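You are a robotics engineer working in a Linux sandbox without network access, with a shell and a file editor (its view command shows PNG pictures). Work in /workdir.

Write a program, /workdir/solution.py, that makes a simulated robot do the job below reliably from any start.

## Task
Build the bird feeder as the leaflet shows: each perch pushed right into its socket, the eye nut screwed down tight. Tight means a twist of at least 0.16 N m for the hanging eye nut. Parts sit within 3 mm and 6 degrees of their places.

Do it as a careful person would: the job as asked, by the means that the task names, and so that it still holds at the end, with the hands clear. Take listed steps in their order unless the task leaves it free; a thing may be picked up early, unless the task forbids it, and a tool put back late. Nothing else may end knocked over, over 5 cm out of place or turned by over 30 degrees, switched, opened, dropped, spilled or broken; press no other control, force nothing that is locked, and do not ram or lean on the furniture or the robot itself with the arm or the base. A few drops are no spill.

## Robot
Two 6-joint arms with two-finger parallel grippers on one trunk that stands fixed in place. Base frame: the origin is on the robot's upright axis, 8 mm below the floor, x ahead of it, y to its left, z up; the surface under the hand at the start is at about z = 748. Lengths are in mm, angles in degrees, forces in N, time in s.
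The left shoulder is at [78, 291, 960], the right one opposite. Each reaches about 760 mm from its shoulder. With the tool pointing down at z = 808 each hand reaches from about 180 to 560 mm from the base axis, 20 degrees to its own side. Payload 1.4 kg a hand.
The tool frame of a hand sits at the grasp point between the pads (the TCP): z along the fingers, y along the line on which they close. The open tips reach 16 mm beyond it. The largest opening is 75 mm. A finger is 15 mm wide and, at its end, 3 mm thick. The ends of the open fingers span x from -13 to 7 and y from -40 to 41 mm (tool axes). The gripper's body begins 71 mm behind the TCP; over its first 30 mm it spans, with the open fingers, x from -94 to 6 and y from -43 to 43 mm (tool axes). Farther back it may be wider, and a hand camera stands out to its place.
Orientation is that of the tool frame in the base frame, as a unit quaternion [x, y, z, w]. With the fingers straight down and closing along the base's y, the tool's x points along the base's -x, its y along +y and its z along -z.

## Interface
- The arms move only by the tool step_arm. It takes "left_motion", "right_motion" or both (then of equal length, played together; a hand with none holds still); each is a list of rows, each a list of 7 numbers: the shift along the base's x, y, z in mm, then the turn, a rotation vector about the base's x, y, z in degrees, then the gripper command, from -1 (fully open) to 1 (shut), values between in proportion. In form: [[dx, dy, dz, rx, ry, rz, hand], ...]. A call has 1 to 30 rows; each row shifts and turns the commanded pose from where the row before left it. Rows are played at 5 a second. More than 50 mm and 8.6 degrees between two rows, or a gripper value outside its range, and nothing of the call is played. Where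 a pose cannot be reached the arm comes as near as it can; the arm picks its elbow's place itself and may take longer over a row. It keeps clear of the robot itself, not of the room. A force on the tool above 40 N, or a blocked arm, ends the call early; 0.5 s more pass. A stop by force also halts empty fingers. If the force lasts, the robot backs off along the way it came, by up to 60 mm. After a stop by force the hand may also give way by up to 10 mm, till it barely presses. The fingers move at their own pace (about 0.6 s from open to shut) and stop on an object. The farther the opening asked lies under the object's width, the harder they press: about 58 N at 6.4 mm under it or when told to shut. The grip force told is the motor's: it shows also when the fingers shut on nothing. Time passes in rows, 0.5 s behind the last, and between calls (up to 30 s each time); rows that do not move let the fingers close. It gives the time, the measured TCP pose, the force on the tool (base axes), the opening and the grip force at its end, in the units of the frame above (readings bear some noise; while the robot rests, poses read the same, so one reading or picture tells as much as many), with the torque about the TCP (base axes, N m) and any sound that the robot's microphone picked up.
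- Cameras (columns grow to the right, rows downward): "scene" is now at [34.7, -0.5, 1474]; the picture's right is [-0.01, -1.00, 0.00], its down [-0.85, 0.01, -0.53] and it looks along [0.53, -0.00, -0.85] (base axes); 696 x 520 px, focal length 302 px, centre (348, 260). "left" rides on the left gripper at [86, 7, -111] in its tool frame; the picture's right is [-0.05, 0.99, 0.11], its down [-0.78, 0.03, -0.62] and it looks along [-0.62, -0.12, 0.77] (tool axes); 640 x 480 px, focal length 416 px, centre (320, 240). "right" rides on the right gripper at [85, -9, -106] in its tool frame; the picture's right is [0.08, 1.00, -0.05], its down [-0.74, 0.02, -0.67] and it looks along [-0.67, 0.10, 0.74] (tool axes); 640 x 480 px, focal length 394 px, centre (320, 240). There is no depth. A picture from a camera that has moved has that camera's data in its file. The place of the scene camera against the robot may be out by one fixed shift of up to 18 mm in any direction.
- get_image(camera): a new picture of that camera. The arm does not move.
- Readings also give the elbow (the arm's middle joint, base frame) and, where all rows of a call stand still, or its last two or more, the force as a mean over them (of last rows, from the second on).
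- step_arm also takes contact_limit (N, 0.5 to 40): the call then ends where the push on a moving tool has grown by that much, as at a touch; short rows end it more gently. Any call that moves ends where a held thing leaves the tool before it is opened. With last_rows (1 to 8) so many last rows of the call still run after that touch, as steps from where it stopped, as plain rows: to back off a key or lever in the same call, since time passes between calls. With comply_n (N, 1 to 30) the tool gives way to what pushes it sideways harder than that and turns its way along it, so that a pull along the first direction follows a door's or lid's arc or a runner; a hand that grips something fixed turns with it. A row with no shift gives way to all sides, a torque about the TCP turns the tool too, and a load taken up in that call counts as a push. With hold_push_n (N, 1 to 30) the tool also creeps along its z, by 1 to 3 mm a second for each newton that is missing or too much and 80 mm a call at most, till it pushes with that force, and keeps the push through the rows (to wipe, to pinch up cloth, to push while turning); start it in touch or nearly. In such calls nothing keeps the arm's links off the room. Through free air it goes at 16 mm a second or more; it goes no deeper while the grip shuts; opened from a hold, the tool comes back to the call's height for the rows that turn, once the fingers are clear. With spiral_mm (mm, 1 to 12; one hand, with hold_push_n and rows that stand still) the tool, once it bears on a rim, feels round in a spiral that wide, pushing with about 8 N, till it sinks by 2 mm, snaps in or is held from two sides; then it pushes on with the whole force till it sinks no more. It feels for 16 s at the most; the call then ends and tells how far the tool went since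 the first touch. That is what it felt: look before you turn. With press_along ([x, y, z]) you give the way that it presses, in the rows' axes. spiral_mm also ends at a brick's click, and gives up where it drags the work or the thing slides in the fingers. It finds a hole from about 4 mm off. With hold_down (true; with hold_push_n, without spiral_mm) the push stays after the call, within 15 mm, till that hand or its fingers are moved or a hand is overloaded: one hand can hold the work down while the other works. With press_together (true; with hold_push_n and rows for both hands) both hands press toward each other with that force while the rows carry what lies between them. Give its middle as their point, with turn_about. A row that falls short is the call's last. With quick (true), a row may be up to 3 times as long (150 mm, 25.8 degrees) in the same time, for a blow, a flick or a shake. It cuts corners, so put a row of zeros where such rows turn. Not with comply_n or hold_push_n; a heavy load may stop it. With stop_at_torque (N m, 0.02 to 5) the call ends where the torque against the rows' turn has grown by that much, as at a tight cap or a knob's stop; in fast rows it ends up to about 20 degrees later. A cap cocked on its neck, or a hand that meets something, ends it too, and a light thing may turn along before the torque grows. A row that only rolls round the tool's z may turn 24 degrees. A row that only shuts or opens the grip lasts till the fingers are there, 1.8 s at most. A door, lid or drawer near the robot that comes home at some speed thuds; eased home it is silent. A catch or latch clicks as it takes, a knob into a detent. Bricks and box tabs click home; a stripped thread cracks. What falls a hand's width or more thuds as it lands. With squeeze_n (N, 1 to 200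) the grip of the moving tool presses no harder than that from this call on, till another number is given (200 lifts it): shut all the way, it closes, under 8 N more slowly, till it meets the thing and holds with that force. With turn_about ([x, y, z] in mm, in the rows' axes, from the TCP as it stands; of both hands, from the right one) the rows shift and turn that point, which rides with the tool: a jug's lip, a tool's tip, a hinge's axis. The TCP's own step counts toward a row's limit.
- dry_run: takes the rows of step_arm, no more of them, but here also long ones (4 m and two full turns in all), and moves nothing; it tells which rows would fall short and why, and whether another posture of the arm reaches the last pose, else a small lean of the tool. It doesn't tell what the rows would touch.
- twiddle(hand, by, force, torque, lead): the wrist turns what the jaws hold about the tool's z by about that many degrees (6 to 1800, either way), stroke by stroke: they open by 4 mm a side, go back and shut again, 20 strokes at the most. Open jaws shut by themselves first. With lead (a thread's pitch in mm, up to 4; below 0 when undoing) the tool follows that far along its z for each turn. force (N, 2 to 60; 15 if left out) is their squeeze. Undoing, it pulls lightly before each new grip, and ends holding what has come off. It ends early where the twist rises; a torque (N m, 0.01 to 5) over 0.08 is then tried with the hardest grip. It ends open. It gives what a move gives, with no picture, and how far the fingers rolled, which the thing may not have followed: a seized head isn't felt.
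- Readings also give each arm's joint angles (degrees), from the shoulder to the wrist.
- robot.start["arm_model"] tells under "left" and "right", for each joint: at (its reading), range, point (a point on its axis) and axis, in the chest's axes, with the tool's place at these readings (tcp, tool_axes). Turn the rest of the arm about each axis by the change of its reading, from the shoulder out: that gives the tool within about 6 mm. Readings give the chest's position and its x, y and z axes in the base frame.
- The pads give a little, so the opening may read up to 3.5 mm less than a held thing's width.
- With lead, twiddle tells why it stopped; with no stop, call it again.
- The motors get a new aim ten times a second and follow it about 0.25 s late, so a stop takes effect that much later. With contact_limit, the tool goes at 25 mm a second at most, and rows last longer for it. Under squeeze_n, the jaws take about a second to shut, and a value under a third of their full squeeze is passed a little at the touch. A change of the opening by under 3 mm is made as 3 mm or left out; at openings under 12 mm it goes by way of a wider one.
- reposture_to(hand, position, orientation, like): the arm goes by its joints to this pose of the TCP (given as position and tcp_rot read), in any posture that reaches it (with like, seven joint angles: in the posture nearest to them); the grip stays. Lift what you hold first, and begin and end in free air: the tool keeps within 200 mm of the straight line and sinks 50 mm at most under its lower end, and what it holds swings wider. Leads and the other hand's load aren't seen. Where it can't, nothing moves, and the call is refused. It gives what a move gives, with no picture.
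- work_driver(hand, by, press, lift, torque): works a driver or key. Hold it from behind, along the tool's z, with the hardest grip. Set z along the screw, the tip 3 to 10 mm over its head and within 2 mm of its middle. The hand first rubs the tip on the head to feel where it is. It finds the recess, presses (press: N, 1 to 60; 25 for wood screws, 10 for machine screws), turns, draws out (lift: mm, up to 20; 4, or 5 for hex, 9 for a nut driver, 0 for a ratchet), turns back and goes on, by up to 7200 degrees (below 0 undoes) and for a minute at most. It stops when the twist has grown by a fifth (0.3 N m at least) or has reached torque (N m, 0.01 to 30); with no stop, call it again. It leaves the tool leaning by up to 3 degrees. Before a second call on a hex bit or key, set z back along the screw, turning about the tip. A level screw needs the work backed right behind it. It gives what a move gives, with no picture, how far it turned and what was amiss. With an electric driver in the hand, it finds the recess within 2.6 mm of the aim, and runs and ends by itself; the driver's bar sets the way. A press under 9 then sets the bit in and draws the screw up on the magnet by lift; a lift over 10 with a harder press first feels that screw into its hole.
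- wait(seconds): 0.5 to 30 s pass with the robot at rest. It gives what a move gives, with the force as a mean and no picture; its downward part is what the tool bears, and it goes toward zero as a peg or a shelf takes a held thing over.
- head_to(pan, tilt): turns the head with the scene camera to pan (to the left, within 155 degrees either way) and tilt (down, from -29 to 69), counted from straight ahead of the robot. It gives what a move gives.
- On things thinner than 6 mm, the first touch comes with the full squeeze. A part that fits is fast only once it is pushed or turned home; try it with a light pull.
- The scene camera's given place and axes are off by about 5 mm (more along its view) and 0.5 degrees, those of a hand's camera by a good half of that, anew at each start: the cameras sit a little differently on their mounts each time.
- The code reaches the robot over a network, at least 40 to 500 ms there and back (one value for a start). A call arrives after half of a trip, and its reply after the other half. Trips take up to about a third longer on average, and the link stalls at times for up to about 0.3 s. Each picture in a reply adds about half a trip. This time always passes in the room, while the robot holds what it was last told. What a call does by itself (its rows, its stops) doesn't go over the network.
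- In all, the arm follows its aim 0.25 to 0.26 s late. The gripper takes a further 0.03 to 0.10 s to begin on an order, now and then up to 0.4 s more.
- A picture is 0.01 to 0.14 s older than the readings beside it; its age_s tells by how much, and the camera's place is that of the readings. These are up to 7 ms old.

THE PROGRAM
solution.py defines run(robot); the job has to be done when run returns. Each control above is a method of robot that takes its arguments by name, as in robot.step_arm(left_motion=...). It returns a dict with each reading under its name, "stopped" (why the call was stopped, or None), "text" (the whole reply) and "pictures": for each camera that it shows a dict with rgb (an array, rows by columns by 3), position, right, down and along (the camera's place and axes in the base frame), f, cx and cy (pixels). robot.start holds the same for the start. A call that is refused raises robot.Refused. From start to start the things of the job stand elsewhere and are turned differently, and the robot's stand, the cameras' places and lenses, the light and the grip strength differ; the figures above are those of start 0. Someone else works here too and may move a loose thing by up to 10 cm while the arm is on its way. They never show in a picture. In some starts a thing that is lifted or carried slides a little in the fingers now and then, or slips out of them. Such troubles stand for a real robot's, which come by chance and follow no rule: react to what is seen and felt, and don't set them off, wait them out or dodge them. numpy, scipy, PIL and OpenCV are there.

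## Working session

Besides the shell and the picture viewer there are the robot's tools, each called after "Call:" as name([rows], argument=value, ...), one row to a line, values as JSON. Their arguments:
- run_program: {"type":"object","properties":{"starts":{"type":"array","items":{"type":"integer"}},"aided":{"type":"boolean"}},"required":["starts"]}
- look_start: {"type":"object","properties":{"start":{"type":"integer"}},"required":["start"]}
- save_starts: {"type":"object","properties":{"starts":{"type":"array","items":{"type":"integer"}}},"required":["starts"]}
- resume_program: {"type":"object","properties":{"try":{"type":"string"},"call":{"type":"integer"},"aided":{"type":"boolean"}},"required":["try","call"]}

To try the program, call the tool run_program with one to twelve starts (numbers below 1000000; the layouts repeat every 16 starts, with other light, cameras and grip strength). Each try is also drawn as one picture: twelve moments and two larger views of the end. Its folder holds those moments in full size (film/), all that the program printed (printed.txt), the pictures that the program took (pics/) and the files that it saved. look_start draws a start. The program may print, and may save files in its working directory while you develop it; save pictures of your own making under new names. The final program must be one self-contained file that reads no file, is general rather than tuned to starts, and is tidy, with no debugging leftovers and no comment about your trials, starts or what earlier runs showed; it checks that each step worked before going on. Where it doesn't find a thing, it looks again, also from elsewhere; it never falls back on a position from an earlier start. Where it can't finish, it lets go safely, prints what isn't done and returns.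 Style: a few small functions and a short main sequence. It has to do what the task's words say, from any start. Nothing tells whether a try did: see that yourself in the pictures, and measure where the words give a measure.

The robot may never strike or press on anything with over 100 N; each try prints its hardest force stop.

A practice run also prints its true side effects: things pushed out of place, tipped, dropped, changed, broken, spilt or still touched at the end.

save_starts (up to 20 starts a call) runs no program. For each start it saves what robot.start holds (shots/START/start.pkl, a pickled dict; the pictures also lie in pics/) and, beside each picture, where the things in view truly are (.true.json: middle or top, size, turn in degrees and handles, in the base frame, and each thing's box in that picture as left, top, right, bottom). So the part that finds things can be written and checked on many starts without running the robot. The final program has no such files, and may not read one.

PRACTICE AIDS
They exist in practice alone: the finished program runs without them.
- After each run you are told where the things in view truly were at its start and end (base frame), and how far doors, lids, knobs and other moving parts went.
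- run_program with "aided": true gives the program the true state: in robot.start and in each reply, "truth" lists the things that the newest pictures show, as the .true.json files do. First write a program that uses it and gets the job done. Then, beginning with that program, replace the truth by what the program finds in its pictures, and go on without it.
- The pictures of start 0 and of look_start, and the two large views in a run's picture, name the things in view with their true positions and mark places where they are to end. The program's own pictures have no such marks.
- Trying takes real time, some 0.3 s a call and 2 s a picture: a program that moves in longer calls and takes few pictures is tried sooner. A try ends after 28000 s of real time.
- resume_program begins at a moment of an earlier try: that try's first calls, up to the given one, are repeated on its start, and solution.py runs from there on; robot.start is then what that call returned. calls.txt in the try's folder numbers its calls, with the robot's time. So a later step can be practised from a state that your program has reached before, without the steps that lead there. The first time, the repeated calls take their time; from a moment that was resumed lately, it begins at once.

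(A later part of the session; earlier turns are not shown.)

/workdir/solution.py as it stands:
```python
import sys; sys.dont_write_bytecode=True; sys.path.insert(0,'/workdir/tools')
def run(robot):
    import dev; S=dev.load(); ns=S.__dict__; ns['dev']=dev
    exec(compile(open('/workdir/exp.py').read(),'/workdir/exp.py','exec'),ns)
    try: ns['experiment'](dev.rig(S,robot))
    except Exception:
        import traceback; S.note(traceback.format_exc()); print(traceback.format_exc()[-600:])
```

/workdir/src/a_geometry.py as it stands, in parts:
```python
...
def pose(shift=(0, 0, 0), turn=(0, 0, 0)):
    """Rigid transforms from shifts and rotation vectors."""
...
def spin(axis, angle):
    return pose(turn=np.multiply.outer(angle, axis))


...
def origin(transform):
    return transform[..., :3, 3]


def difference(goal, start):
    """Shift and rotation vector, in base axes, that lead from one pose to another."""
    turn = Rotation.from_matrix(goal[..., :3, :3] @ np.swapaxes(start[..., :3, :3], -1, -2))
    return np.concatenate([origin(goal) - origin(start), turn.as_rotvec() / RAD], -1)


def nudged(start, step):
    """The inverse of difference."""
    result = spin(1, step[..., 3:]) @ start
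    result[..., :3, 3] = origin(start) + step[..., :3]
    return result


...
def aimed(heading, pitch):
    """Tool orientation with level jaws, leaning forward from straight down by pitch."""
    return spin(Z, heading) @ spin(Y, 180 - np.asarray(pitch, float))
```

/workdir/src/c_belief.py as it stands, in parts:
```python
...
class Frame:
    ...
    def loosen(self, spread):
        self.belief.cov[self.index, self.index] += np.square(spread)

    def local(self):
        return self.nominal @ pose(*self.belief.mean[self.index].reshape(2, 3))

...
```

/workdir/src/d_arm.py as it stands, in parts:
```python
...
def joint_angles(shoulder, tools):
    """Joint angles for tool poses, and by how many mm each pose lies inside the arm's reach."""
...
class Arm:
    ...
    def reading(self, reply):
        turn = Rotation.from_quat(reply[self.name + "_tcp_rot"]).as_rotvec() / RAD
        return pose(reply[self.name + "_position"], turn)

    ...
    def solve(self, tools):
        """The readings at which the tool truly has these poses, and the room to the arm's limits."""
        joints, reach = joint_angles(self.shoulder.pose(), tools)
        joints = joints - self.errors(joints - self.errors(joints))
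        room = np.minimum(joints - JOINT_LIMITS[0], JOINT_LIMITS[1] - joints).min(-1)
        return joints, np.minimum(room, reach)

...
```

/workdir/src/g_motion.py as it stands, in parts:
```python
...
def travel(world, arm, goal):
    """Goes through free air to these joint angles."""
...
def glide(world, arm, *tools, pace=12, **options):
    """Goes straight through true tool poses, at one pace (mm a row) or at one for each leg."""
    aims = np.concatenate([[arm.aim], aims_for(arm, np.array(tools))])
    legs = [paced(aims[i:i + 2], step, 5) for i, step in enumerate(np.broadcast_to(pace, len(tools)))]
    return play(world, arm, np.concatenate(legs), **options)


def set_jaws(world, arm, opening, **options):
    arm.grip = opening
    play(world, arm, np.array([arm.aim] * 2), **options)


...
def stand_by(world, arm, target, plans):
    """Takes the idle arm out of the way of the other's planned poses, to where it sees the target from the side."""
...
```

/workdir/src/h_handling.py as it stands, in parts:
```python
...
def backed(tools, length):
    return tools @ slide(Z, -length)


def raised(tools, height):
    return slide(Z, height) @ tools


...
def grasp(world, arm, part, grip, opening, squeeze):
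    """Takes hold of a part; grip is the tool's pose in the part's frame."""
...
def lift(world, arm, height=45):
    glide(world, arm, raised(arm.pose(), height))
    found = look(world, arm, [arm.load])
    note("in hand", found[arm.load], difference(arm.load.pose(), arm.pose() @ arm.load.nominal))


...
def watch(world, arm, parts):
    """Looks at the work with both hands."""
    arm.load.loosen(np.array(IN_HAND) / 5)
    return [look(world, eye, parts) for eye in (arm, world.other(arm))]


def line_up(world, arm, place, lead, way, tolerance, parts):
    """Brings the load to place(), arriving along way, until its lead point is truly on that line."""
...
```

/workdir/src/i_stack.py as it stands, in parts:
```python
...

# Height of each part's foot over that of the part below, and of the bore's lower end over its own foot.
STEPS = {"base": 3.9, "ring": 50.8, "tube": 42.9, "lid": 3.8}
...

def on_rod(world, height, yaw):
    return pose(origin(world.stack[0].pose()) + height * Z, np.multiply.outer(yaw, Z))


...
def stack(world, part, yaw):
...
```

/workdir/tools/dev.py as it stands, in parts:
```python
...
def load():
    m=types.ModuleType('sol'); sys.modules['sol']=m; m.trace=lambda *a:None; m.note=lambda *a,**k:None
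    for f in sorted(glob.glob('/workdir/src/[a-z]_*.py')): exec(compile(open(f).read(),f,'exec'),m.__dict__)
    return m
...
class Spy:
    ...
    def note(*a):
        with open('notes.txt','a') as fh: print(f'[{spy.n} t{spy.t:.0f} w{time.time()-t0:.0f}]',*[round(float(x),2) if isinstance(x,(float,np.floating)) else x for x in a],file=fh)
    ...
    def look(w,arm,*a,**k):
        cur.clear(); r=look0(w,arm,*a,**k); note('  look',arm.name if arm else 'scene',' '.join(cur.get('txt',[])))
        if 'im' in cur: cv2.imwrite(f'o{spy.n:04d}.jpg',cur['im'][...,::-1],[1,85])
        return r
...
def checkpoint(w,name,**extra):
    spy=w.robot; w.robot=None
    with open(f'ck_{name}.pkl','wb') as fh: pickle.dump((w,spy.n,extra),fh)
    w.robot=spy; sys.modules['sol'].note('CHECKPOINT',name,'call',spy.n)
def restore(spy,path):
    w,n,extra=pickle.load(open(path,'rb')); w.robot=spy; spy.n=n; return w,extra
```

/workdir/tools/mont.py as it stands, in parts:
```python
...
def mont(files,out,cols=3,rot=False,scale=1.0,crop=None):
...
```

View /workdir/runs/013_start3/film.png

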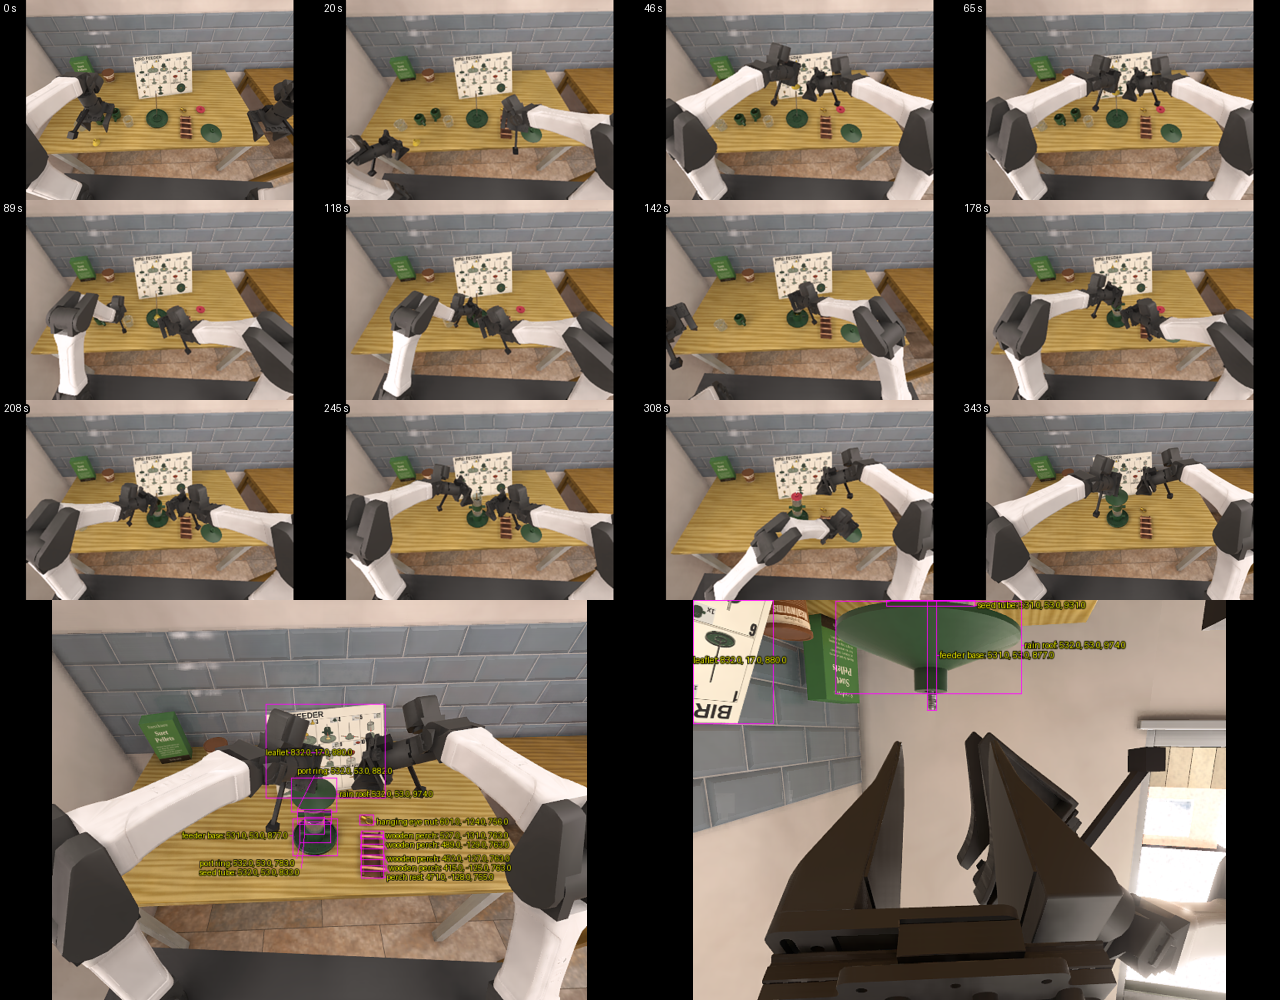

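```bash
cd /workdir; cat > tools/lag.py <<'EOF'
import sys,pickle,numpy as np; sys.path.insert(0,'/workdir/tools')
import dev; S=dev.load()
np.set_printoptions(suppress=True,linewidth=200,precision=2,floatmode='fixed',sign=' ')
def log(run):
    out=[]
    with open(f'/workdir/runs/{run}/log.pkl','rb') as f:
        while 1:
            try: out.append(pickle.load(f))
            except EOFError: return out
if __name__=='__main__':
    w=pickle.load(open(sys.argv[1],'rb'))[0]; lo,hi=int(sys.argv[3]),int(sys.argv[4])
    for n,name,k,r in log(sys.argv[2]):
        if name!='step_arm': continue
        for a in w.arms:
            rows=k.get(a.name+'_motion')
            if not rows: continue
            q0=S.joint_angles(a.mount,a.aim)[0]
            for row in rows: a.aim=S.nudged(a.aim,np.array(row[:6]))
            q1=S.joint_angles(a.mount,a.aim)[0]; T=a.reading(r); q=S.joint_angles(a.mount,T)[0]
            if lo<=n<=hi: print(n,a.name[0],f'{len(rows):2d}',np.array(rows[-1][:3]),'err',S.difference(T,a.aim)[:3],'dq',q-q1,'mv',(q1-q0).round(0).astype(int))
EOF
python tools/lag.py runs/012_start3/ck_done.pkl 013_start3 63 250
```

```text
64 r 21 [ -7.44  -3.82 -17.66] err [ 1.38 -0.11  4.89] dq [-0.23 -0.65 -0.26  0.52 -0.42 -0.60] mv [ 19  -5  40 -24  51  32]
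65 l 11 [ -4.11  15.16 -11.23] err [ 2.90 -2.18  1.46] dq [-0.01  0.00 -0.28 -0.35  0.69  0.60] mv [ 14  -1   0  11 -43 -34]
67 l  5 [ 3.81  2.95 -2.96] err [-1.17 -0.96 -0.53] dq [-0.28  0.03  0.20 -0.14 -0.41  0.05] mv [ 5  8 -5 -6  4  4]
69 l  6 [ 1.79  1.41 -1.34] err [-2.26 -0.89 -0.01] dq [-0.28 -0.21  0.30  0.25 -0.48 -0.04] mv [ 2  5 -4 -2  2  2]
70 l  2 [ 0.00  0.00  0.00] err [ 0.34 -0.79  1.09] dq [-0.24 -0.04  0.00 -0.17 -0.43  0.21] mv [ 0  0  0  0  0  0]
71 l  5 [ 0.17 -0.03  5.79] err [ -9.89  -0.48 -19.06] dq [-0.19  1.82  0.60  0.63 -0.05 -0.05] mv [ 0 -8 -1  9  0  0]
73 l 18 [ -8.05 -16.66  -5.72] err [ -4.53   6.49 -12.90] dq [ 0.30 -0.25  1.70  1.07 -0.69  0.28] mv [-14  -8 -47  51  66  47]
74 l 17 [-0.05 -0.08 -7.40] err [-2.66  3.30 -5.62] dq [ 0.04  0.17 -0.01  1.39 -0.71  0.11] mv [  0  14  36 -50   0   0]
75 l 11 [-0.01 -0.00 -1.43] err [-1.89  2.60 -4.02] dq [ 0.03  0.10 -0.14  1.30 -0.57  0.11] mv [ 0  5  1 -6  0  0]
78 l 12 [-0.01 -0.00 -1.43] err [-1.67  2.57 -5.31] dq [ 0.03  0.32 -0.16  1.10 -0.62 -0.04] mv [ 0  0  0 -2  0  0]
81 l 12 [-0.01 -0.00 -1.43] err [-1.97  2.42 -6.97] dq [-0.09  0.46 -0.36  1.60 -0.89  0.22] mv [ 0  0  1 -2  0  0]
84 l  2 [ 0.04  0.07 -3.07] err [-1.45  2.79 -5.03] dq [-0.05  0.16 -0.54  2.18 -0.98  0.14] mv [ 0  1  0 -1  0  0]
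87 l  5 [ 0.03  0.07 -0.76] err [-0.87  1.26  0.58] dq [-0.06 -0.47 -0.49  2.12 -0.59 -0.16] mv [ 0  1  0 -1  0  0]
90 l  3 [ 0.00 -0.16 -0.83] err [ 0.42 -0.38  3.71] dq [-0.08 -0.64 -0.70  2.04 -0.28 -0.28] mv [ 0  1  0 -2  0  0]
93 l  2 [ 0.00  0.00  0.00] err [ 1.02  0.62  4.21] dq [ 0.07 -0.70 -0.79  2.23 -0.16 -0.18] mv [ 0  0  0  0  0  0]
94 l  7 [-2.68  4.02  3.22] err [ 2.75 -2.30 -5.51] dq [-0.43  1.27 -0.71 -0.53 -0.89 -0.43] mv [  5 -13  12   2   5   3]
97 l 18 [-18.60   2.79   5.41] err [ 2.95 -1.79 -4.30] dq [-0.66  0.09  0.92 -0.94 -0.02 -0.49] mv [ 54 -56  -7  83 -38 -22]
98 r  7 [-0.17 18.05 -5.64] err [ 2.00 -4.80  1.84] dq [-0.40 -0.60  0.34  0.72  0.16  0.26] mv [ 11  34 -43  -4  -3  -5]
100 r  5 [ 3.22  3.46 -2.82] err [ 1.78  0.13  5.79] dq [-0.09 -0.57  0.06  0.06  0.20  0.43] mv [  0  11 -17   5   0   0]
102 r  6 [ 1.56  1.35 -1.77] err [-0.42  0.79  6.89] dq [ 0.17 -1.20  1.32 -0.85  0.39 -0.03] mv [  0   8 -13   5  -1   0]
103 r  2 [ 0.00  0.00  0.00] err [-0.02  1.59  7.09] dq [ 0.15 -0.99  0.90 -0.72  0.22 -0.13] mv [ 0  0  0  0  0  0]
104 r  6 [-0.02  0.04  4.81] err [ -3.58  -3.72 -17.82] dq [ 0.09  1.44  0.03  0.41  0.28  0.23] mv [ 0 -5  0  5  0  0]
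106 r 17 [ -7.41 -15.00 -10.80] err [  1.20   1.67 -10.03] dq [ 0.14  0.73  0.66 -0.65  0.27  0.06] mv [-16 -32   2  30  -6  -3]
107 r 14 [ 0.05  0.09 -7.05] err [ 0.30 -0.60  3.98] dq [-0.06 -0.37 -0.38  0.79  0.03 -0.00] mv [  0   5  35 -40   0   0]
108 r 11 [ 0.01  0.02 -1.43] err [-0.33 -1.19  4.18] dq [-0.02 -0.63 -0.04  0.78  0.22  0.10] mv [ 0  3  2 -6  0  0]
111 r 12 [ 0.01  0.02 -1.43] err [-0.27 -0.77  4.83] dq [-0.05 -0.62 -0.23  0.99 -0.01 -0.05] mv [ 0  0 -1  1  0  0]
114 r  2 [ 0.19 -0.04 -3.08] err [-1.05 -0.39  3.49] dq [-0.10 -0.44 -0.49  1.47 -0.50 -0.23] mv [ 0  1  0 -1  1  0]
117 r  5 [-0.20  0.11 -0.79] err [-0.05 -1.68  4.63] dq [-0.29 -0.65 -0.29  1.27 -0.60 -0.20] mv [ 0  0  1 -2  0  0]
120 r  3 [ 0.11  0.01 -0.63] err [-0.09 -1.32  4.36] dq [-0.17 -0.63 -0.13  0.95 -0.32 -0.22] mv [ 0  0  0  0  0  0]
123 r  2 [ 0.00  0.00  0.00] err [ 0.11 -1.52  4.36] dq [-0.21 -0.62 -0.15  0.96 -0.34 -0.24] mv [ 0  0  0  0  0  0]
124 r  7 [-3.91 -2.96  3.44] err [ 2.05  0.42 -4.15] dq [-0.08  0.88 -0.42 -0.30  0.05  0.12] mv [  0 -16  16   0  -1   0]
127 r  3 [-12.84  -9.19   3.59] err [ 0.35  1.27 -4.83] dq [ 0.10  0.95 -0.52  0.23 -0.01  0.03] mv [ -2 -12  18  -8  -4  -2]
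128 l 19 [ -0.18 -11.90 -15.18] err [ 1.29 -2.85  0.72] dq [-0.27  0.18 -0.67  0.63  0.33 -0.37] mv [ -47   73  -34    7  -56 -103]
130 l  5 [ 0.08  4.61 -3.08] err [ 3.66 -4.70 -0.57] dq [-0.52  0.43 -0.84  0.37  0.29 -0.63] mv [  5   0   6 -14   0  10]
132 l  7 [-0.06  2.26 -1.06] err [ 5.14 -3.78  2.17] dq [-0.42  0.04 -0.82  0.25  0.31 -0.32] mv [ 4  0  3 -8  0  6]
133 l  2 [ 0.00  0.00  0.00] err [ 4.04 -3.18  1.17] dq [-0.40  0.04 -0.44 -0.20  0.10  0.10] mv [ 0  0  0  0  0  0]
134 l  5 [ 0.28  0.07  5.82] err [ -3.99  -3.95 -16.22] dq [-0.48  2.11  0.23 -0.24  0.10 -0.38] mv [ 0 -5 -3  7  0  0]
136 l 21 [ 6.82  5.59 -9.64] err [-4.40  2.20 -9.81] dq [-0.09  0.11  0.67  1.29 -0.47 -0.08] mv [-23 -24 -11 -19  78  98]
137 l 11 [-0.07 -0.12 -6.94] err [-2.86  3.42 -8.72] dq [ 0.02  0.48 -0.01  1.46 -0.71 -0.09] mv [  0   4  27 -31   0   0]
138 l 11 [-0.01 -0.00 -1.43] err [-0.04  1.24 -2.07] dq [-0.02  0.23 -0.51  1.09 -0.53 -0.14] mv [ 0  3  4 -7  0  0]
141 l 11 [-0.01 -0.00 -1.43] err [-0.36  1.13 -3.66] dq [ 0.00  0.43 -0.45  0.97 -0.24  0.28] mv [-1  1 -2  2 -3 -1]
144 l 12 [-0.01 -0.00 -1.43] err [-1.04  2.03 -5.23] dq [ 0.16  0.50 -0.31  1.01  0.08  0.34] mv [ 0  0  0  0 -1 -1]
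147 l 12 [-0.01 -0.00 -1.43] err [-1.67  2.57 -7.91] dq [ 0.10  0.78 -0.62  1.74 -0.15  0.43] mv [ 0  0  0  0  0  0]
150 l 12 [-0.01 -0.00 -1.43] err [-2.37  2.81 -8.13] dq [ 0.07  0.64 -0.37  1.63 -0.26  0.33] mv [ 0  0  0 -1  0  0]
153 l 11 [-0.01 -0.00 -1.43] err [-2.20  4.24 -9.00] dq [ 0.16  0.61 -0.11  1.39 -0.44  0.42] mv [ 0  0  0  0  0  0]
156 l  2 [ 0.17  0.58 -3.05] err [-1.15  1.99 -3.50] dq [ 0.00  0.23 -0.39  1.34 -0.39  0.41] mv [ 0  1  1 -1  0  0]
159 l  5 [-0.05  0.01 -0.77] err [ 0.59  0.82  2.25] dq [ 0.04 -0.17 -0.67  1.26 -0.19  0.12] mv [ 0  0  1 -2  0  0]
162 l  3 [ 0.11  0.12 -0.87] err [ 1.75 -1.18  5.34] dq [-0.01 -0.26 -0.97  1.16  0.10  0.03] mv [ 0  0  2 -4  0  0]
165 l  2 [ 0.00  0.00  0.00] err [ 1.55 -1.58  5.74] dq [-0.08 -0.31 -1.00  1.23  0.05 -0.00] mv [ 0  0  0  0  0  0]
166 l  7 [-3.55  2.99  3.37] err [ 3.71 -2.97 -6.19] dq [-0.32  1.60 -0.58 -0.92 -0.46 -0.16] mv [  3 -15  12   2   3   1]
169 r  3 [ 2.24 -4.71 15.23] err [-0.73 -0.09 -8.24] dq [ 0.16  0.78  0.64 -0.88  0.43  0.16] mv [ -7  -4  -9  15 -15  -9]
170 l 29 [-12.07   5.60 -14.52] err [ 7.92 -2.76  1.96] dq [-0.58  0.43 -0.83 -0.60  0.08  0.26] mv [ 30  11   6   7 -68 -56]
172 l  5 [ 1.44  4.72 -2.88] err [ 0.47 -1.50 -1.09] dq [-0.47  0.41 -0.07 -0.25 -0.80 -0.09] mv [ 6  7 -3 -9  3  6]
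174 l  6 [ 0.64  2.14 -1.24] err [ 0.01 -2.84 -0.95] dq [-0.60  0.21  0.26 -0.40 -0.81 -0.18] mv [ 3  4 -2 -4  2  3]
175 l  2 [ 0.00  0.00  0.00] err [ 1.71 -2.04 -0.45] dq [-0.56  0.36 -0.29  0.04 -0.80 -0.27] mv [ 0  0  0  0  0  0]
176 l  5 [ 0.21 -0.20  5.66] err [ -2.29  -2.96 -12.91] dq [-0.41  1.89  0.30 -0.94 -0.41  0.07] mv [ 0 -8 -2 10  0  0]
178 l 23 [ -7.10 -12.33 -13.37] err [ 3.62  2.45 -0.87] dq [ 0.26  0.01  0.36 -0.87 -0.46 -0.15] mv [-37  -1 -55  50  78  62]
179 l  7 [-0.04 -0.07 -7.15] err [ 2.43  1.10 -5.28] dq [ 0.09  0.58  0.17 -0.60 -0.47 -0.31] mv [  0  -1  21 -20   0   0]
180 l 11 [-0.00 -0.00 -1.43] err [ 3.32  1.23  2.21] dq [ 0.16  0.10 -0.47 -0.11 -0.34 -0.16] mv [ 0  1  6 -7  0  0]
183 l 12 [-0.00 -0.00 -1.43] err [ 3.67  0.88 -2.00] dq [ 0.13  0.72 -0.72  0.09 -0.37 -0.18] mv [ 0 -1  1  0  0  0]
186 l  2 [-0.11 -0.09 -2.89] err [ 3.39  1.27 -0.32] dq [ 0.18  0.58 -0.96  0.58 -0.24  0.02] mv [ 0  0  1 -2  0  0]
189 l  5 [-0.01  0.02 -0.76] err [ 3.95  1.01  2.14] dq [ 0.23  0.37 -0.92  0.27 -0.10 -0.16] mv [ 0  0  1 -1  0  0]
192 l  3 [ 0.15 -0.05 -0.78] err [ 4.24  0.81  4.87] dq [ 0.27  0.04 -0.72 -0.15  0.06 -0.28] mv [ 0  0  0 -1  0  0]
195 l  2 [ 0.00  0.00  0.00] err [ 4.04  0.71  3.27] dq [ 0.21  0.24 -0.86  0.14  0.00  0.06] mv [ 0  0  0  0  0  0]
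196 l  7 [-2.42  4.21  3.38] err [ 6.45 -2.63 -6.26] dq [-0.30  1.73 -0.99 -0.72 -0.65 -0.37] mv [  6 -11   5   8   5   5]
199 l  4 [-3.82  9.49 12.02] err [  2.46  -1.84 -14.35] dq [-0.48  1.03  1.34 -1.86 -1.02 -0.79] mv [ 11   0 -14  26  15  20]
200 r  9 [  1.74 -17.89  -7.70] err [-0.28 -0.37  3.58] dq [ 0.09 -0.83  0.58 -0.27  0.55  0.44] mv [-36  36 -33  28 -25 -41]
202 r  5 [ 2.76  3.33 -3.47] err [-1.23 -1.15  3.08] dq [-0.24 -0.36 -0.03  0.72 -0.42 -0.14] mv [ 4  6 -4 -5  2  4]
204 r  6 [ 1.14  1.90 -1.81] err [-1.33 -2.39  3.73] dq [-0.35 -0.67  0.46  0.30 -0.33 -0.05] mv [ 2  4 -3 -2  1  2]
205 r  2 [ 0.00  0.00  0.00] err [ 1.47 -2.39  4.33] dq [-0.28 -0.41 -0.15  0.29 -0.19 -0.21] mv [ 0  0  0  0  0  0]
206 r  5 [ 0.19 -0.05  5.93] err [ -3.52  -1.50 -12.38] dq [-0.24  1.22  0.44 -0.57 -0.21  0.07] mv [ 0 -5 -2  7  0  0]
208 r 14 [-16.18   0.78  -4.41] err [ 2.07  1.09 -7.68] dq [-0.17  0.24  1.28 -1.31 -0.40  0.21] mv [ 42 -12 -30  25  52  54]
209 r 10 [ 0.02  0.02 -1.42] err [ 1.43 -0.10 -7.49] dq [-0.22  0.65  0.25 -0.27 -0.43  0.08] mv [ 0 -2  9 -7  0  0]
212 r 12 [ 0.02  0.02 -1.42] err [ 1.48 -0.94 -7.21] dq [-0.34  0.63  0.15 -0.08 -0.66 -0.18] mv [ 0  0  1 -1  1  0]
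215 r 12 [ 0.02  0.02 -1.42] err [ 0.57 -1.94 -6.44] dq [-0.37  0.75 -0.47  0.82 -0.71 -0.23] mv [ 0  0  0  0  0  0]
218 r 12 [ 0.02  0.02 -1.42] err [ 0.04 -2.62 -6.67] dq [-0.38  0.81 -0.66  1.22 -0.72 -0.41] mv [ 0  0  0  0  0  0]
221 r 11 [ 0.02  0.02 -1.42] err [ 0.05 -2.28 -8.04] dq [-0.26  0.77 -0.27  0.86 -0.35 -0.23] mv [ 0  0  1 -1  0  0]
224 r 12 [ 0.02  0.02 -1.42] err [-0.91 -3.12 -6.91] dq [-0.24  0.59 -0.29  1.18 -0.27 -0.28] mv [ 0  0  0  0  0  0]
227 r 11 [ 0.02  0.02 -1.42] err [-1.68 -3.54 -7.25] dq [-0.15 -0.04  1.00  0.26 -0.00 -0.34] mv [ 0  0 -1  1  0  0]
230 r 11 [ 0.02  0.02 -1.42] err [-1.78 -4.07 -4.23] dq [-0.19  0.05  0.14  1.04 -0.06 -0.46] mv [ 0  0  0  0  0  0]
233 r 12 [ 0.02  0.02 -1.42] err [-1.95 -3.69 -3.68] dq [-0.16 -0.08  0.32  0.85 -0.02 -0.20] mv [ 0  0 -1  1  0  0]
236 r  8 [ 0.06 -0.04 -0.92] err [-2.46 -3.02 -6.94] dq [-0.09  0.35  0.06  1.16 -0.01 -0.03] mv [ 0 -1  5 -4  0  0]
239 r  7 [-0.00  0.05 -3.69] err [-2.51 -3.31 -3.83] dq [-0.11 -0.04  0.27  0.91 -0.04 -0.06] mv [  0  -1  11 -10   0   0]
242 r  4 [-0.04  0.03 -1.00] err [-1.05 -2.99  0.16] dq [-0.25 -0.27  0.10  0.67 -0.36 -0.33] mv [ 0  0  1 -1  0  0]
245 r  3 [ 0.11  0.01 -0.85] err [-1.58 -2.75  3.66] dq [-0.19 -0.97  0.85 -0.06 -0.38 -0.49] mv [ 0  1  0  0  1  1]
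248 r  2 [ 0.00  0.00  0.00] err [-1.48 -2.85  3.66] dq [-0.21 -0.96  0.84 -0.06 -0.39 -0.50] mv [ 0  0  0  0  0  0]
249 r  7 [-4.23 -1.87  3.75] err [ 2.94 -2.19 -0.18] dq [-0.46  0.31 -0.48  0.25 -0.42 -0.71] mv [  2 -15  13   0   1   1]
```

```bash
cd /workdir && python - <<'EOF'
s=open('src/i_stack.py').read()
i=s.index('# Height of each'); j=s.index('def on_rod')
s=s[:i]+'''# The parts in the leaflet's order with the height of their foot, and where narrow bores begin over the foot.
SEATS = [("base", 0), ("cone", 3.9), ("ring", 4.7), ("tube", 55.9), ("ring", 99.3), ("tube", 150.5),
         ("lid", 192.8), ("roof", 199.3)]
BORES = {"cone": 0, "lid": 0, "roof": 19.9}


def seat_height(world, kind):
    return SEATS[len(world.stack)][1] * world.scale


'''+s[j:]
open('src/i_stack.py','w').write(s)
EOF
cat > exp.py <<'EOF'
import sys
def experiment(robot):
    w,_=dev.restore(robot,'/workdir/runs/013_start3/ck_ring1.pkl')
    L,R=w.arms; base,cone,ring=w.stack; s=w.scale
    end=1 if ring.pose()[1,0]<0 else -1
    sock=lambda r:ring.pose()@spin(Z,0 if end<0 else 180)@pose((-r*s,0,SOCKET_HEIGHT*s))   # x points inward
    perch=w.all('perch')[1]
    if perch.pose()[1,0]<0: perch.put(w.table,perch.pose()@spin(Z,180),(1,1,.5,0,.5,1))
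    grip=pose((-12*s,0,-7.5))@aimed(0,45)@pose(-TIP)
    plans=[perch.pose()@grip,backed(perch.pose()@grip,70),sock(95)@grip,sock(65)@grip]
    note([R.solve(p)[1] for p in plans])
    stand_by(w,L,origin(sock(50)),plans)
    grasp(w,R,perch,grip,26,58); perch.put(R,perch.pose(),(2,2,2,0,3,3)); lift(w,R)
    place=lambda d:sock(SOCKET_MOUTH+PERCH_HALF-d/s)
    travel(w,R,R.solve(raised(place(-25),20)@inv(perch.local()))[0])
    way=sock(0)[:3,0]
    line_up(w,R,lambda:place(-6),35*s*X,way,.8,[base,ring,perch])
    dev.checkpoint(w,'lined',end=end)
    for d in (0,4,8,12,16,19,23,28):
        glide(w,R,place(d)@inv(perch.local()),pace=2); base.loosen((1,1,0,0,0,0)); ring.loosen((.1,.1,.1,.3,.3,1)); watch(w,R,[base,ring,perch])
        note('in',d,difference(inv(place(0))@perch.pose(),np.eye(4)),'base',origin(base.pose()),'ring',difference(ring.local(),ring.nominal),robot.last['right_contact_force'],[k for k in robot.last if 'sound' in k or 'hear' in k])
    set_jaws(w,R,26); R.load=None; perch.put(ring,perch.pose(),(2,.5,.5,0,2,2)); glide(w,R,backed(R.pose(),70)); look(w,R); look(w,L)
    note('end',difference(inv(place(0))@perch.pose(),np.eye(4)))
    dev.checkpoint(w,'one')
EOF
```

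```text
(no output)
```

Call:
resume_program(try="013_start3", call=96)

```text
start 3: the program ran to its end; ended at 179 s after 59 calls; force stops 0; side effects: none; picture: runs/014_start3/film.png
truly, at the start (base frame, mm): feeder base middle [528.0, 56.0, 877.0], turned 102.0 degrees; seed cone middle [348.0, 401.0, 766.0], turned 148.0 degrees; port ring middle [538.0, 329.0, 778.0], turned 7.0 degrees; wooden perch middle [415.0, -125.0, 763.0], turned -93.0 degrees; wooden perch middle [452.0, -127.0, 763.0], turned 87.0 degrees; seed tube middle [483.0, 235.0, 774.0], turned 26.0 degrees; port ring middle [490.0, 419.0, 778.0], turned 49.0 degrees; wooden perch middle [489.0, -129.0, 763.0], turned -93.0 degrees; wooden perch middle [527.0, -131.0, 763.0], turned -91.0 degrees; seed tube middle [445.0, 526.0, 774.0], turned -17.0 degrees; tube lid middle [607.0, -241.0, 760.0], turned -165.0 degrees; rain roof middle [435.0, -279.0, 767.0], turned 172.0 degrees; hanging eye nut middle [601.0, -124.0, 756.0], turned -21.0 degrees; perch rest middle [471.0, -128.0, 755.0], turned -93.0 degrees
truly, at the end (base frame, mm): feeder base middle [530.0, 64.0, 877.0], turned 103.0 degrees; seed cone middle [529.0, 65.0, 770.0], turned 151.0 degrees; port ring middle [530.0, 65.0, 783.0], turned -76.0 degrees; wooden perch middle [415.0, -125.0, 763.0], turned -93.0 degrees; wooden perch middle [546.0, -27.0, 760.0], turned 97.0 degrees; seed tube middle [483.0, 235.0, 774.0], turned 26.0 degrees; port ring middle [490.0, 419.0, 778.0], turned 49.0 degrees; wooden perch middle [489.0, -129.0, 763.0], turned -93.0 degrees; wooden perch middle [527.0, -131.0, 763.0], turned -91.0 degrees; seed tube middle [445.0, 526.0, 774.0], turned -17.0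 degrees; tube lid middle [607.0, -241.0, 760.0], turned -165.0 degrees; rain roof middle [434.0, -278.0, 767.0], turned 172.0 degrees; hanging eye nut middle [601.0, -124.0, 756.0], turned -21.0 degrees; perch rest middle [471.0, -128.0, 755.0], turned -93.0 degrees; leaflet middle [832.0, 17.0, 880.0], turned -78.0 degrees
```

```bash
cd /workdir; cat runs/014_start3/notes.txt | cut -c1-240; cat > tools/ov.py <<'EOF'
import sys; sys.path.insert(0,'/workdir/tools'); from mont import mont
from PIL import Image, ImageDraw
import numpy as np,glob,argparse
a=argparse.ArgumentParser(); a.add_argument('run'); a.add_argument('n',nargs='+',type=int); a.add_argument('-k',default='240,260,1040,960'); a.add_argument('-s',type=float,default=.75); a.add_argument('-c',type=int,default=3); a.add_argument('-raw',action='store_true'); a=a.parse_args()
d=glob.glob(f'/workdir/runs/{a.run}*')[0]; ims=[]
for n in a.n:
    f=f'{d}/o{n:04d}.jpg'
    if a.raw or not glob.glob(f):
        f=glob.glob(f'{d}/pics/{n:03d}_*.png')[0]; im=Image.open(f).convert('RGB'); im=im.resize((im.width*2,im.height*2),Image.BICUBIC)
    else: im=Image.open(f)
    if im.width==1280: im=im.rotate(180)
    im=im.crop(tuple(map(int,a.k.split(',')))); im=im.resize((int(im.width*a.s),int(im.height*a.s)),Image.LANCZOS); ImageDraw.Draw(im).text((4,4),str(n),fill=(255,0,255),font_size=20); ims.append(np.array(im))
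mont(ims,'/workdir/tmp/m.png',a.c)
EOF
```

```text
[96 t0 w0] [np.float64(42.561382693487175), np.float64(37.41960615726498), np.float64(25.545172397030797), np.float64(22.587003994451777)]
[99 t127 w6]   look right base:0.85/2 ring:0.74/4 ring:0.64/3 tube:0.67/5 tube:0.44/5 nut:0.68/18 perch:0.98/9 perch:0.98/1 perch:0.99/2 perch:0.98/1
[101 t129 w8]   look right perch:0.98/2
[102 t131 w9] grasp err [-1.9   0.02 -2.29 -0.05  0.44 -0.09]
[103 t132 w11] grip 7.0 [-1.98  0.11 -1.96  0.06  0.37 -0.18]
[105 t134 w14]   look right 
[105 t134 w14] in hand None [0. 0. 0. 0. 0. 0.]
[108 t140 w21]   look right base:0.53/17 ring:0.57/8
[109 t140 w22]   look left base:0.95/1 ring:0.83/0 perch:0.94/1
[109 t140 w22] line up [-3.44 -0.26 -3.85] [-2.01  5.14 -3.44  0.18  0.23  0.58]
[111 t143 w26]   look right base:0.55/17 ring:0.32/18
[112 t143 w27]   look left base:0.95/0 ring:0.84/0 perch:0.86/3
[112 t143 w27] line up [ 0.71  0.07 -2.32] [-0.1   2.97 -1.29  0.06  0.29 -0.21]
[114 t146 w32]   look right base:0.62/10 ring:0.45/6
[115 t146 w33]   look left base:0.96/7 ring:0.84/0 perch:0.97/2
[115 t146 w33] line up [2.08 0.15 3.07] [ 1.44  9.91  4.21 -0.17 -1.51  0.43]
[117 t150 w39]   look right base:0.63/4 ring:0.64/3
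[118 t150 w40]   look left base:0.96/1 ring:0.84/0 perch:0.93/3
[118 t150 w40] line up [ 2.98  0.19 10.64] [ 1.91 14.67  9.06  0.96 -1.12  0.76]
[120 t153 w45]   look right base:0.64/8 ring:0.64/4
[121 t153 w46]   look left base:0.95/0 ring:0.85/0 perch:0.94/3
[121 t153 w46] line up [ 0.29  0.03 -1.55] [-1.62  4.31 -1.29 -0.04  0.6  -0.75]
[123 t156 w50]   look right base:0.63/16 ring:0.65/0
[124 t156 w51]   look left base:0.95/0 ring:0.84/0 perch:0.97/2
[124 t156 w51] line up [2.01 0.16 1.66] [ 1.49 -0.15  1.78 -0.77 -0.18 -0.85]
[126 t160 w55]   look right base:0.61/9 ring:0.49/7
[127 t160 w56]   look left base:0.95/0 ring:0.84/0 perch:0.81/3
[127 t160 w56] line up [ 0.4   0.03 -0.09] [ 0.79  0.72  0.57 -0.19  0.17 -0.23]
[127 t160 w56] CHECKPOINT lined call 127
[129 t161 w58]   look right base:0.80/2 ring:0.71/1
[130 t161 w59]   look left base:0.95/4 ring:0.82/0 perch:1.00/1
[130 t161 w59] in 0 [-3.97 -5.55  7.32 -1.18 -0.23 -0.22] base [531.05  53.57 741.76] ring [-0.36 -0.13  0.73  0.29 -0.13 -0.15] [-4.6, -1.6, -0.1] []
[132 t163 w61]   look right base:0.83/2 ring:0.77/0
[133 t163 w62]   look left base:0.95/2 ring:0.80/2 perch:0.96/1
[133 t163 w62] in 4 [ 2.03 -4.93  7.07 -1.17 -0.42  1.1 ] base [531.    53.76 741.78] ring [-0.25 -0.22  0.66  0.34 -0.01 -0.36] [-7.3, -1.5, -0.1] []
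[135 t165 w67]   look right base:0.82/1 ring:0.57/1
[136 t165 w68]   look left base:0.95/3 ring:0.83/3 perch:0.80/0
[136 t165 w68] in 8 [ 1.92 -2.29 -1.34 -0.34 -0.05 -0.61] base [531.23  54.02 741.78] ring [-0.05 -0.32  0.64  0.38  0.19 -0.08] [-5.4, -2.2, -0.7] []
[138 t167 w72]   look right base:0.85/1 ring:0.73/2
[139 t167 w73]   look left base:0.95/2 ring:0.81/2 perch:1.00/0
[139 t167 w73] in 12 [ 1.81 -2.16  1.4  -0.42  0.27 -1.84] base [531.1   54.19 741.78] ring [ 0.13 -0.32  0.69  0.36  0.28  0.95] [-9.7, -5.4, 0.4] []
[141 t169 w77]   look right base:0.81/4 ring:0.44/5
[142 t169 w77]   look left base:0.95/8 ring:0.68/13 perch:1.00/0
[142 t169 w77] in 16 [ 2.35 -5.09  3.49 -1.06  0.35 -1.79] base [530.8   54.42 741.79] ring [ 0.08 -0.43  0.86  0.8   1.12  1.26] [-3.8, -3.5, -0.7] []
[144 t171 w81]   look right base:0.82/9 ring:0.53/11
[145 t171 w82]   look left base:0.95/18 ring:0.77/1
[145 t171 w82] in 19 [ 2.71 -7.08  3.09 -0.65  0.66 -1.42] base [530.5   54.57 741.71] ring [ 0.12 -0.57  1.17  0.67  1.71  0.98] [-8.5, -4.9, 0.5] []
[147 t173 w85]   look right base:0.82/13 ring:0.37/11
[148 t173 w86]   look left base:0.96/7 ring:0.60/15
[148 t173 w86] in 23 [ 3.05 -6.21  1.24 -0.    2.67 -1.78] base [530.41  57.08 741.64] ring [ 0.18 -0.5   1.01  0.09  0.86  1.33] [-1.8, -4.3, -0.6] []
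[150 t175 w91]   look right base:0.51/26 ring:0.50/12
[151 t175 w92]   look left base:0.57/37 ring:0.51/12
[151 t175 w92] in 28 [ 6.17 -5.96  0.42 -0.71  2.02 -2.02] base [532.1   61.37 741.59] ring [ 0.27 -0.37  0.73 -0.11  1.13  1.72] [3.5, -1.2, 0.7] []
[154 t178 w95]   look right base:0.44/18 ring:0.56/7 ring:0.49/9 perch:0.74/2
[155 t178 w96]   look left base:0.66/3 roof:0.92/23 ring:0.61/3 lid:0.88/7 nut:0.83/3 perch:0.97/21 perch:0.38/4 perch:0.85/3 perch:0.85/1
[155 t178 w96] end [20.04 -1.86  3.02 -0.63 -1.26  0.75]
[155 t178 w96] CHECKPOINT one call 155
```

```bash
cd /workdir; python tools/ov.py 014 101 105 108 109 129 130 135 136 144 145 150 155 -c 4 -s .6
```

```text
Traceback (most recent call last):
  File "/workdir/tools/ov.py", line 9, in <module>
    f=glob.glob(f'{d}/pics/{n:03d}_*.png')[0]; im=Image.open(f).convert('RGB'); im=im.resize((im.width*2,im.height*2),Image.BICUBIC)
      ~~~~~~~~~~~~~~~~~~~~~~~~~~~~~~~~~~~~^^^
IndexError: list index out of range
```

View /workdir/tmp/m.png

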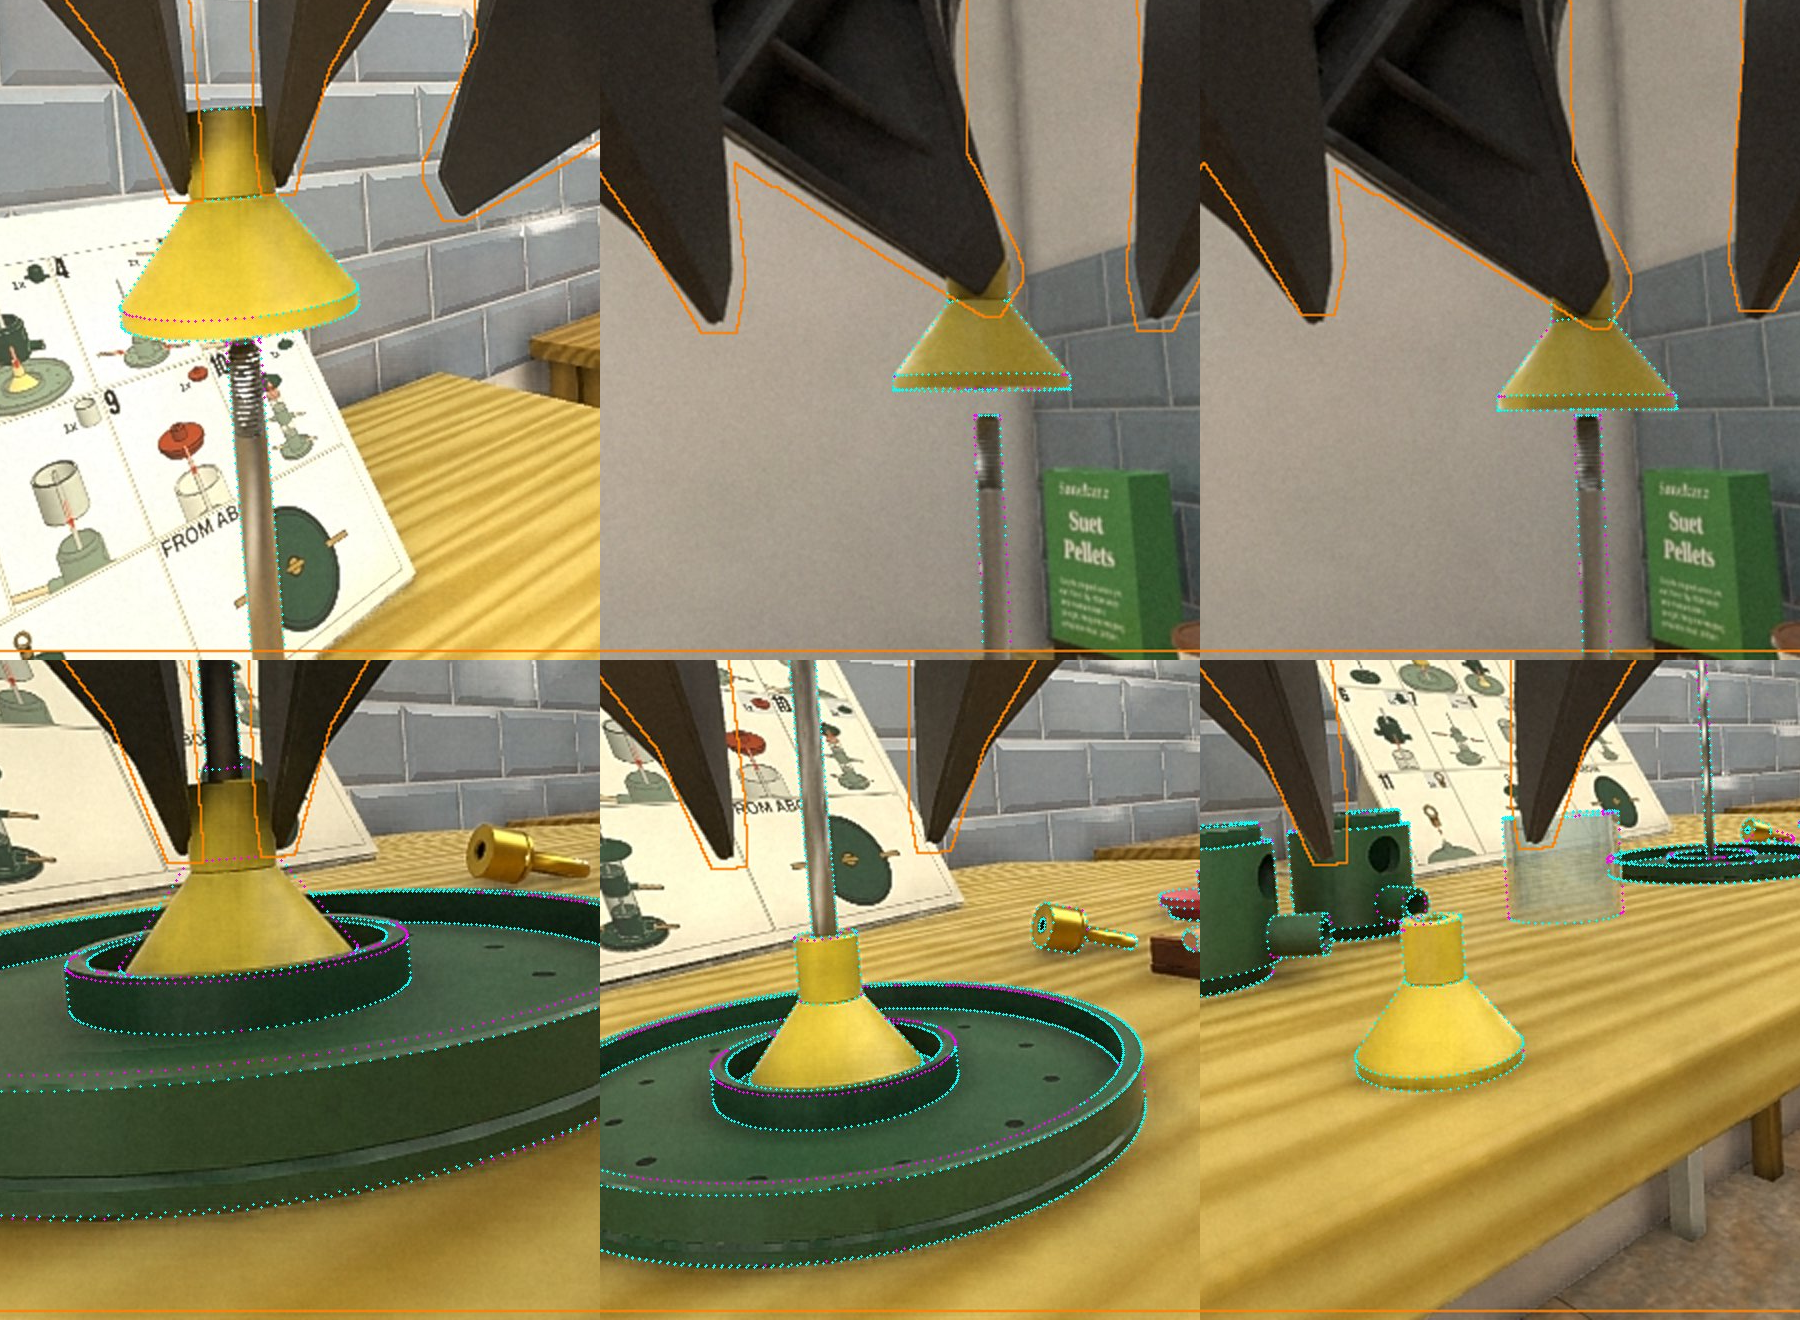

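```bash
cd /workdir; ls runs/014_start3/pics | head -12; head -3 runs/014_start3/calls.txt; python tools/lag.py runs/013_start3/ck_ring1.pkl 014_start3 96 160;  python tools/ov.py 014 101 108 109 129 130 135 136 144 145 150 154 155 -c 4 -s .6
```

```text
116_right.json
116_right.png
120_right.json
120_right.png
122_right.json
122_right.png
127_right.json
127_right.png
130_right.json
130_right.png
131_left.json
131_left.png
1 2.0 s step_arm
2 2.0 s get_image
3 4.7 s step_arm
97 l  9 [ 0.25 -2.60 -0.29] err [ 1.72  1.36 -0.50] dq [ 0.16 -0.02  0.61 -1.34 -0.35 -0.52] mv [ -9  -5  -7  24 -17  -4]
98 r 16 [-10.35  -2.53  -3.59] err [ 1.10  0.29  4.02] dq [-0.17 -0.61  0.21 -0.04 -0.59 -0.70] mv [-39  18 -26  49 -52 -91]
100 r  5 [ 0.25  3.38 -4.10] err [ 3.19 -0.47  6.15] dq [-0.27 -0.58 -0.47  0.58 -0.45 -0.26] mv [  4   4   2 -10   1   6]
102 r  7 [-0.20  1.69 -1.84] err [ 4.41 -1.42  5.91] dq [-0.35 -0.68 -0.30  0.23 -0.19 -0.25] mv [ 3  3  1 -5  1  3]
103 r  2 [ 0.00  0.00  0.00] err [ 4.51 -1.52  5.61] dq [-0.34 -0.56 -0.50  0.48 -0.11 -0.41] mv [ 0  0  0  0  0  0]
104 r  5 [ 0.23  0.01  5.88] err [-2.06 -1.77 -6.84] dq [-0.32  0.94  0.27 -0.35 -0.33 -0.24] mv [ 0 -6 -2  8  0  0]
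106 r 11 [  1.07   7.27 -17.56] err [ 0.41 -3.34  1.39] dq [-0.25 -0.87  1.25 -0.72  0.45  0.35] mv [  5  29 -51  24  -1  -3]
107 r 11 [-0.12  1.39 -0.02] err [ 0.68 -3.17  5.29] dq [-0.31 -1.06  0.85  0.00  0.14 -0.02] mv [ 2  2  1 -5  0  3]
110 r 11 [-0.12  1.39 -0.01] err [ 0.81 -3.01  4.52] dq [-0.26 -1.05  0.96 -0.14  0.29 -0.13] mv [ 0  3 -5  4 -2 -4]
113 r 11 [-0.12  1.39 -0.01] err [  0.57 -11.55   0.34] dq [-1.32  0.34 -0.69  1.87 -0.34 -0.45] mv [ 0 -1  3 -2  1  2]
116 r 12 [-0.11  1.39 -0.01] err [ -2.69 -12.10  -7.92] dq [-1.02  0.73  0.07  1.32  0.63 -0.36] mv [ 0 -1  2 -2  1  1]
119 r 11 [-0.12  1.39 -0.01] err [-0.56 -3.39 -2.11] dq [-0.27  0.66 -0.97  1.26  0.23 -0.42] mv [ 0  0 -1  1 -1 -1]
122 r 11 [-0.12  1.39 -0.01] err [-1.18 -1.23 -5.01] dq [-0.16  1.18 -1.15  1.01 -0.28 -0.32] mv [ 1 -3  5 -4  2  4]
125 r 12 [-0.12  1.39 -0.01] err [-1.77 -2.09 -3.66] dq [-0.24  0.59 -0.29  0.61 -0.31 -0.25] mv [ 0  0  0  0  0  0]
128 r  4 [-0.02  0.70  0.00] err [ 2.95 -1.11  3.93] dq [-0.31  0.20 -1.18  0.84 -0.38 -0.35] mv [ 1  1 -1  1  0  0]
131 r  5 [-0.16  0.80  0.05] err [ 2.25 -1.40  3.52] dq [-0.23  0.27 -1.34  1.18 -0.08 -0.36] mv [ 1  0  0  0  0  1]
134 r  4 [-0.29  0.68 -0.01] err [ 1.67 -5.17 -4.60] dq [-0.51  1.05 -1.17  0.91  0.25 -0.19] mv [ 1 -1  2 -3  1  2]
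137 r  4 [ 0.07  0.73  0.08] err [ 2.24 -8.92 -1.79] dq [-0.81  0.40 -0.68  1.13  0.60 -0.36] mv [ 1  1 -2  1  0  0]
140 r  4 [ 0.12  0.80  0.11] err [  4.02 -11.44   2.24] dq [-0.98 -0.30 -0.34  1.05  1.13  0.07] mv [ 1  2 -4  3  0 -1]
143 r  4 [-0.08  0.68  0.34] err [  5.08 -13.55   1.70] dq [-1.20 -0.44  0.07  0.67  1.24  0.13] mv [ 1  1 -3  2  1  0]
146 r  4 [-0.33  0.86  0.23] err [  5.74 -15.83  -2.50] dq [-1.30  1.00 -2.06  2.36  1.69 -0.68] mv [ 1 -1  1 -1  1  1]
149 r  5 [-0.08  0.92 -0.21] err [  7.19 -15.97  -2.04] dq [-1.23  0.87 -2.05  2.15  2.18 -0.33] mv [ 1  0  1 -2 -1  0]
152 r  2 [ 0.00  0.00  0.00] err [ 2.09 -2.67  0.36] dq [-0.15  0.83 -2.01  1.65  0.68 -0.21] mv [ 0  0  0  0  0  0]
153 r  8 [ 0.43 -3.46  4.02] err [-1.26  1.33 -9.87] dq [ 0.26  2.38 -2.55  1.50  0.27  0.05] mv [-5 -6 -2 12  0 -7]
```

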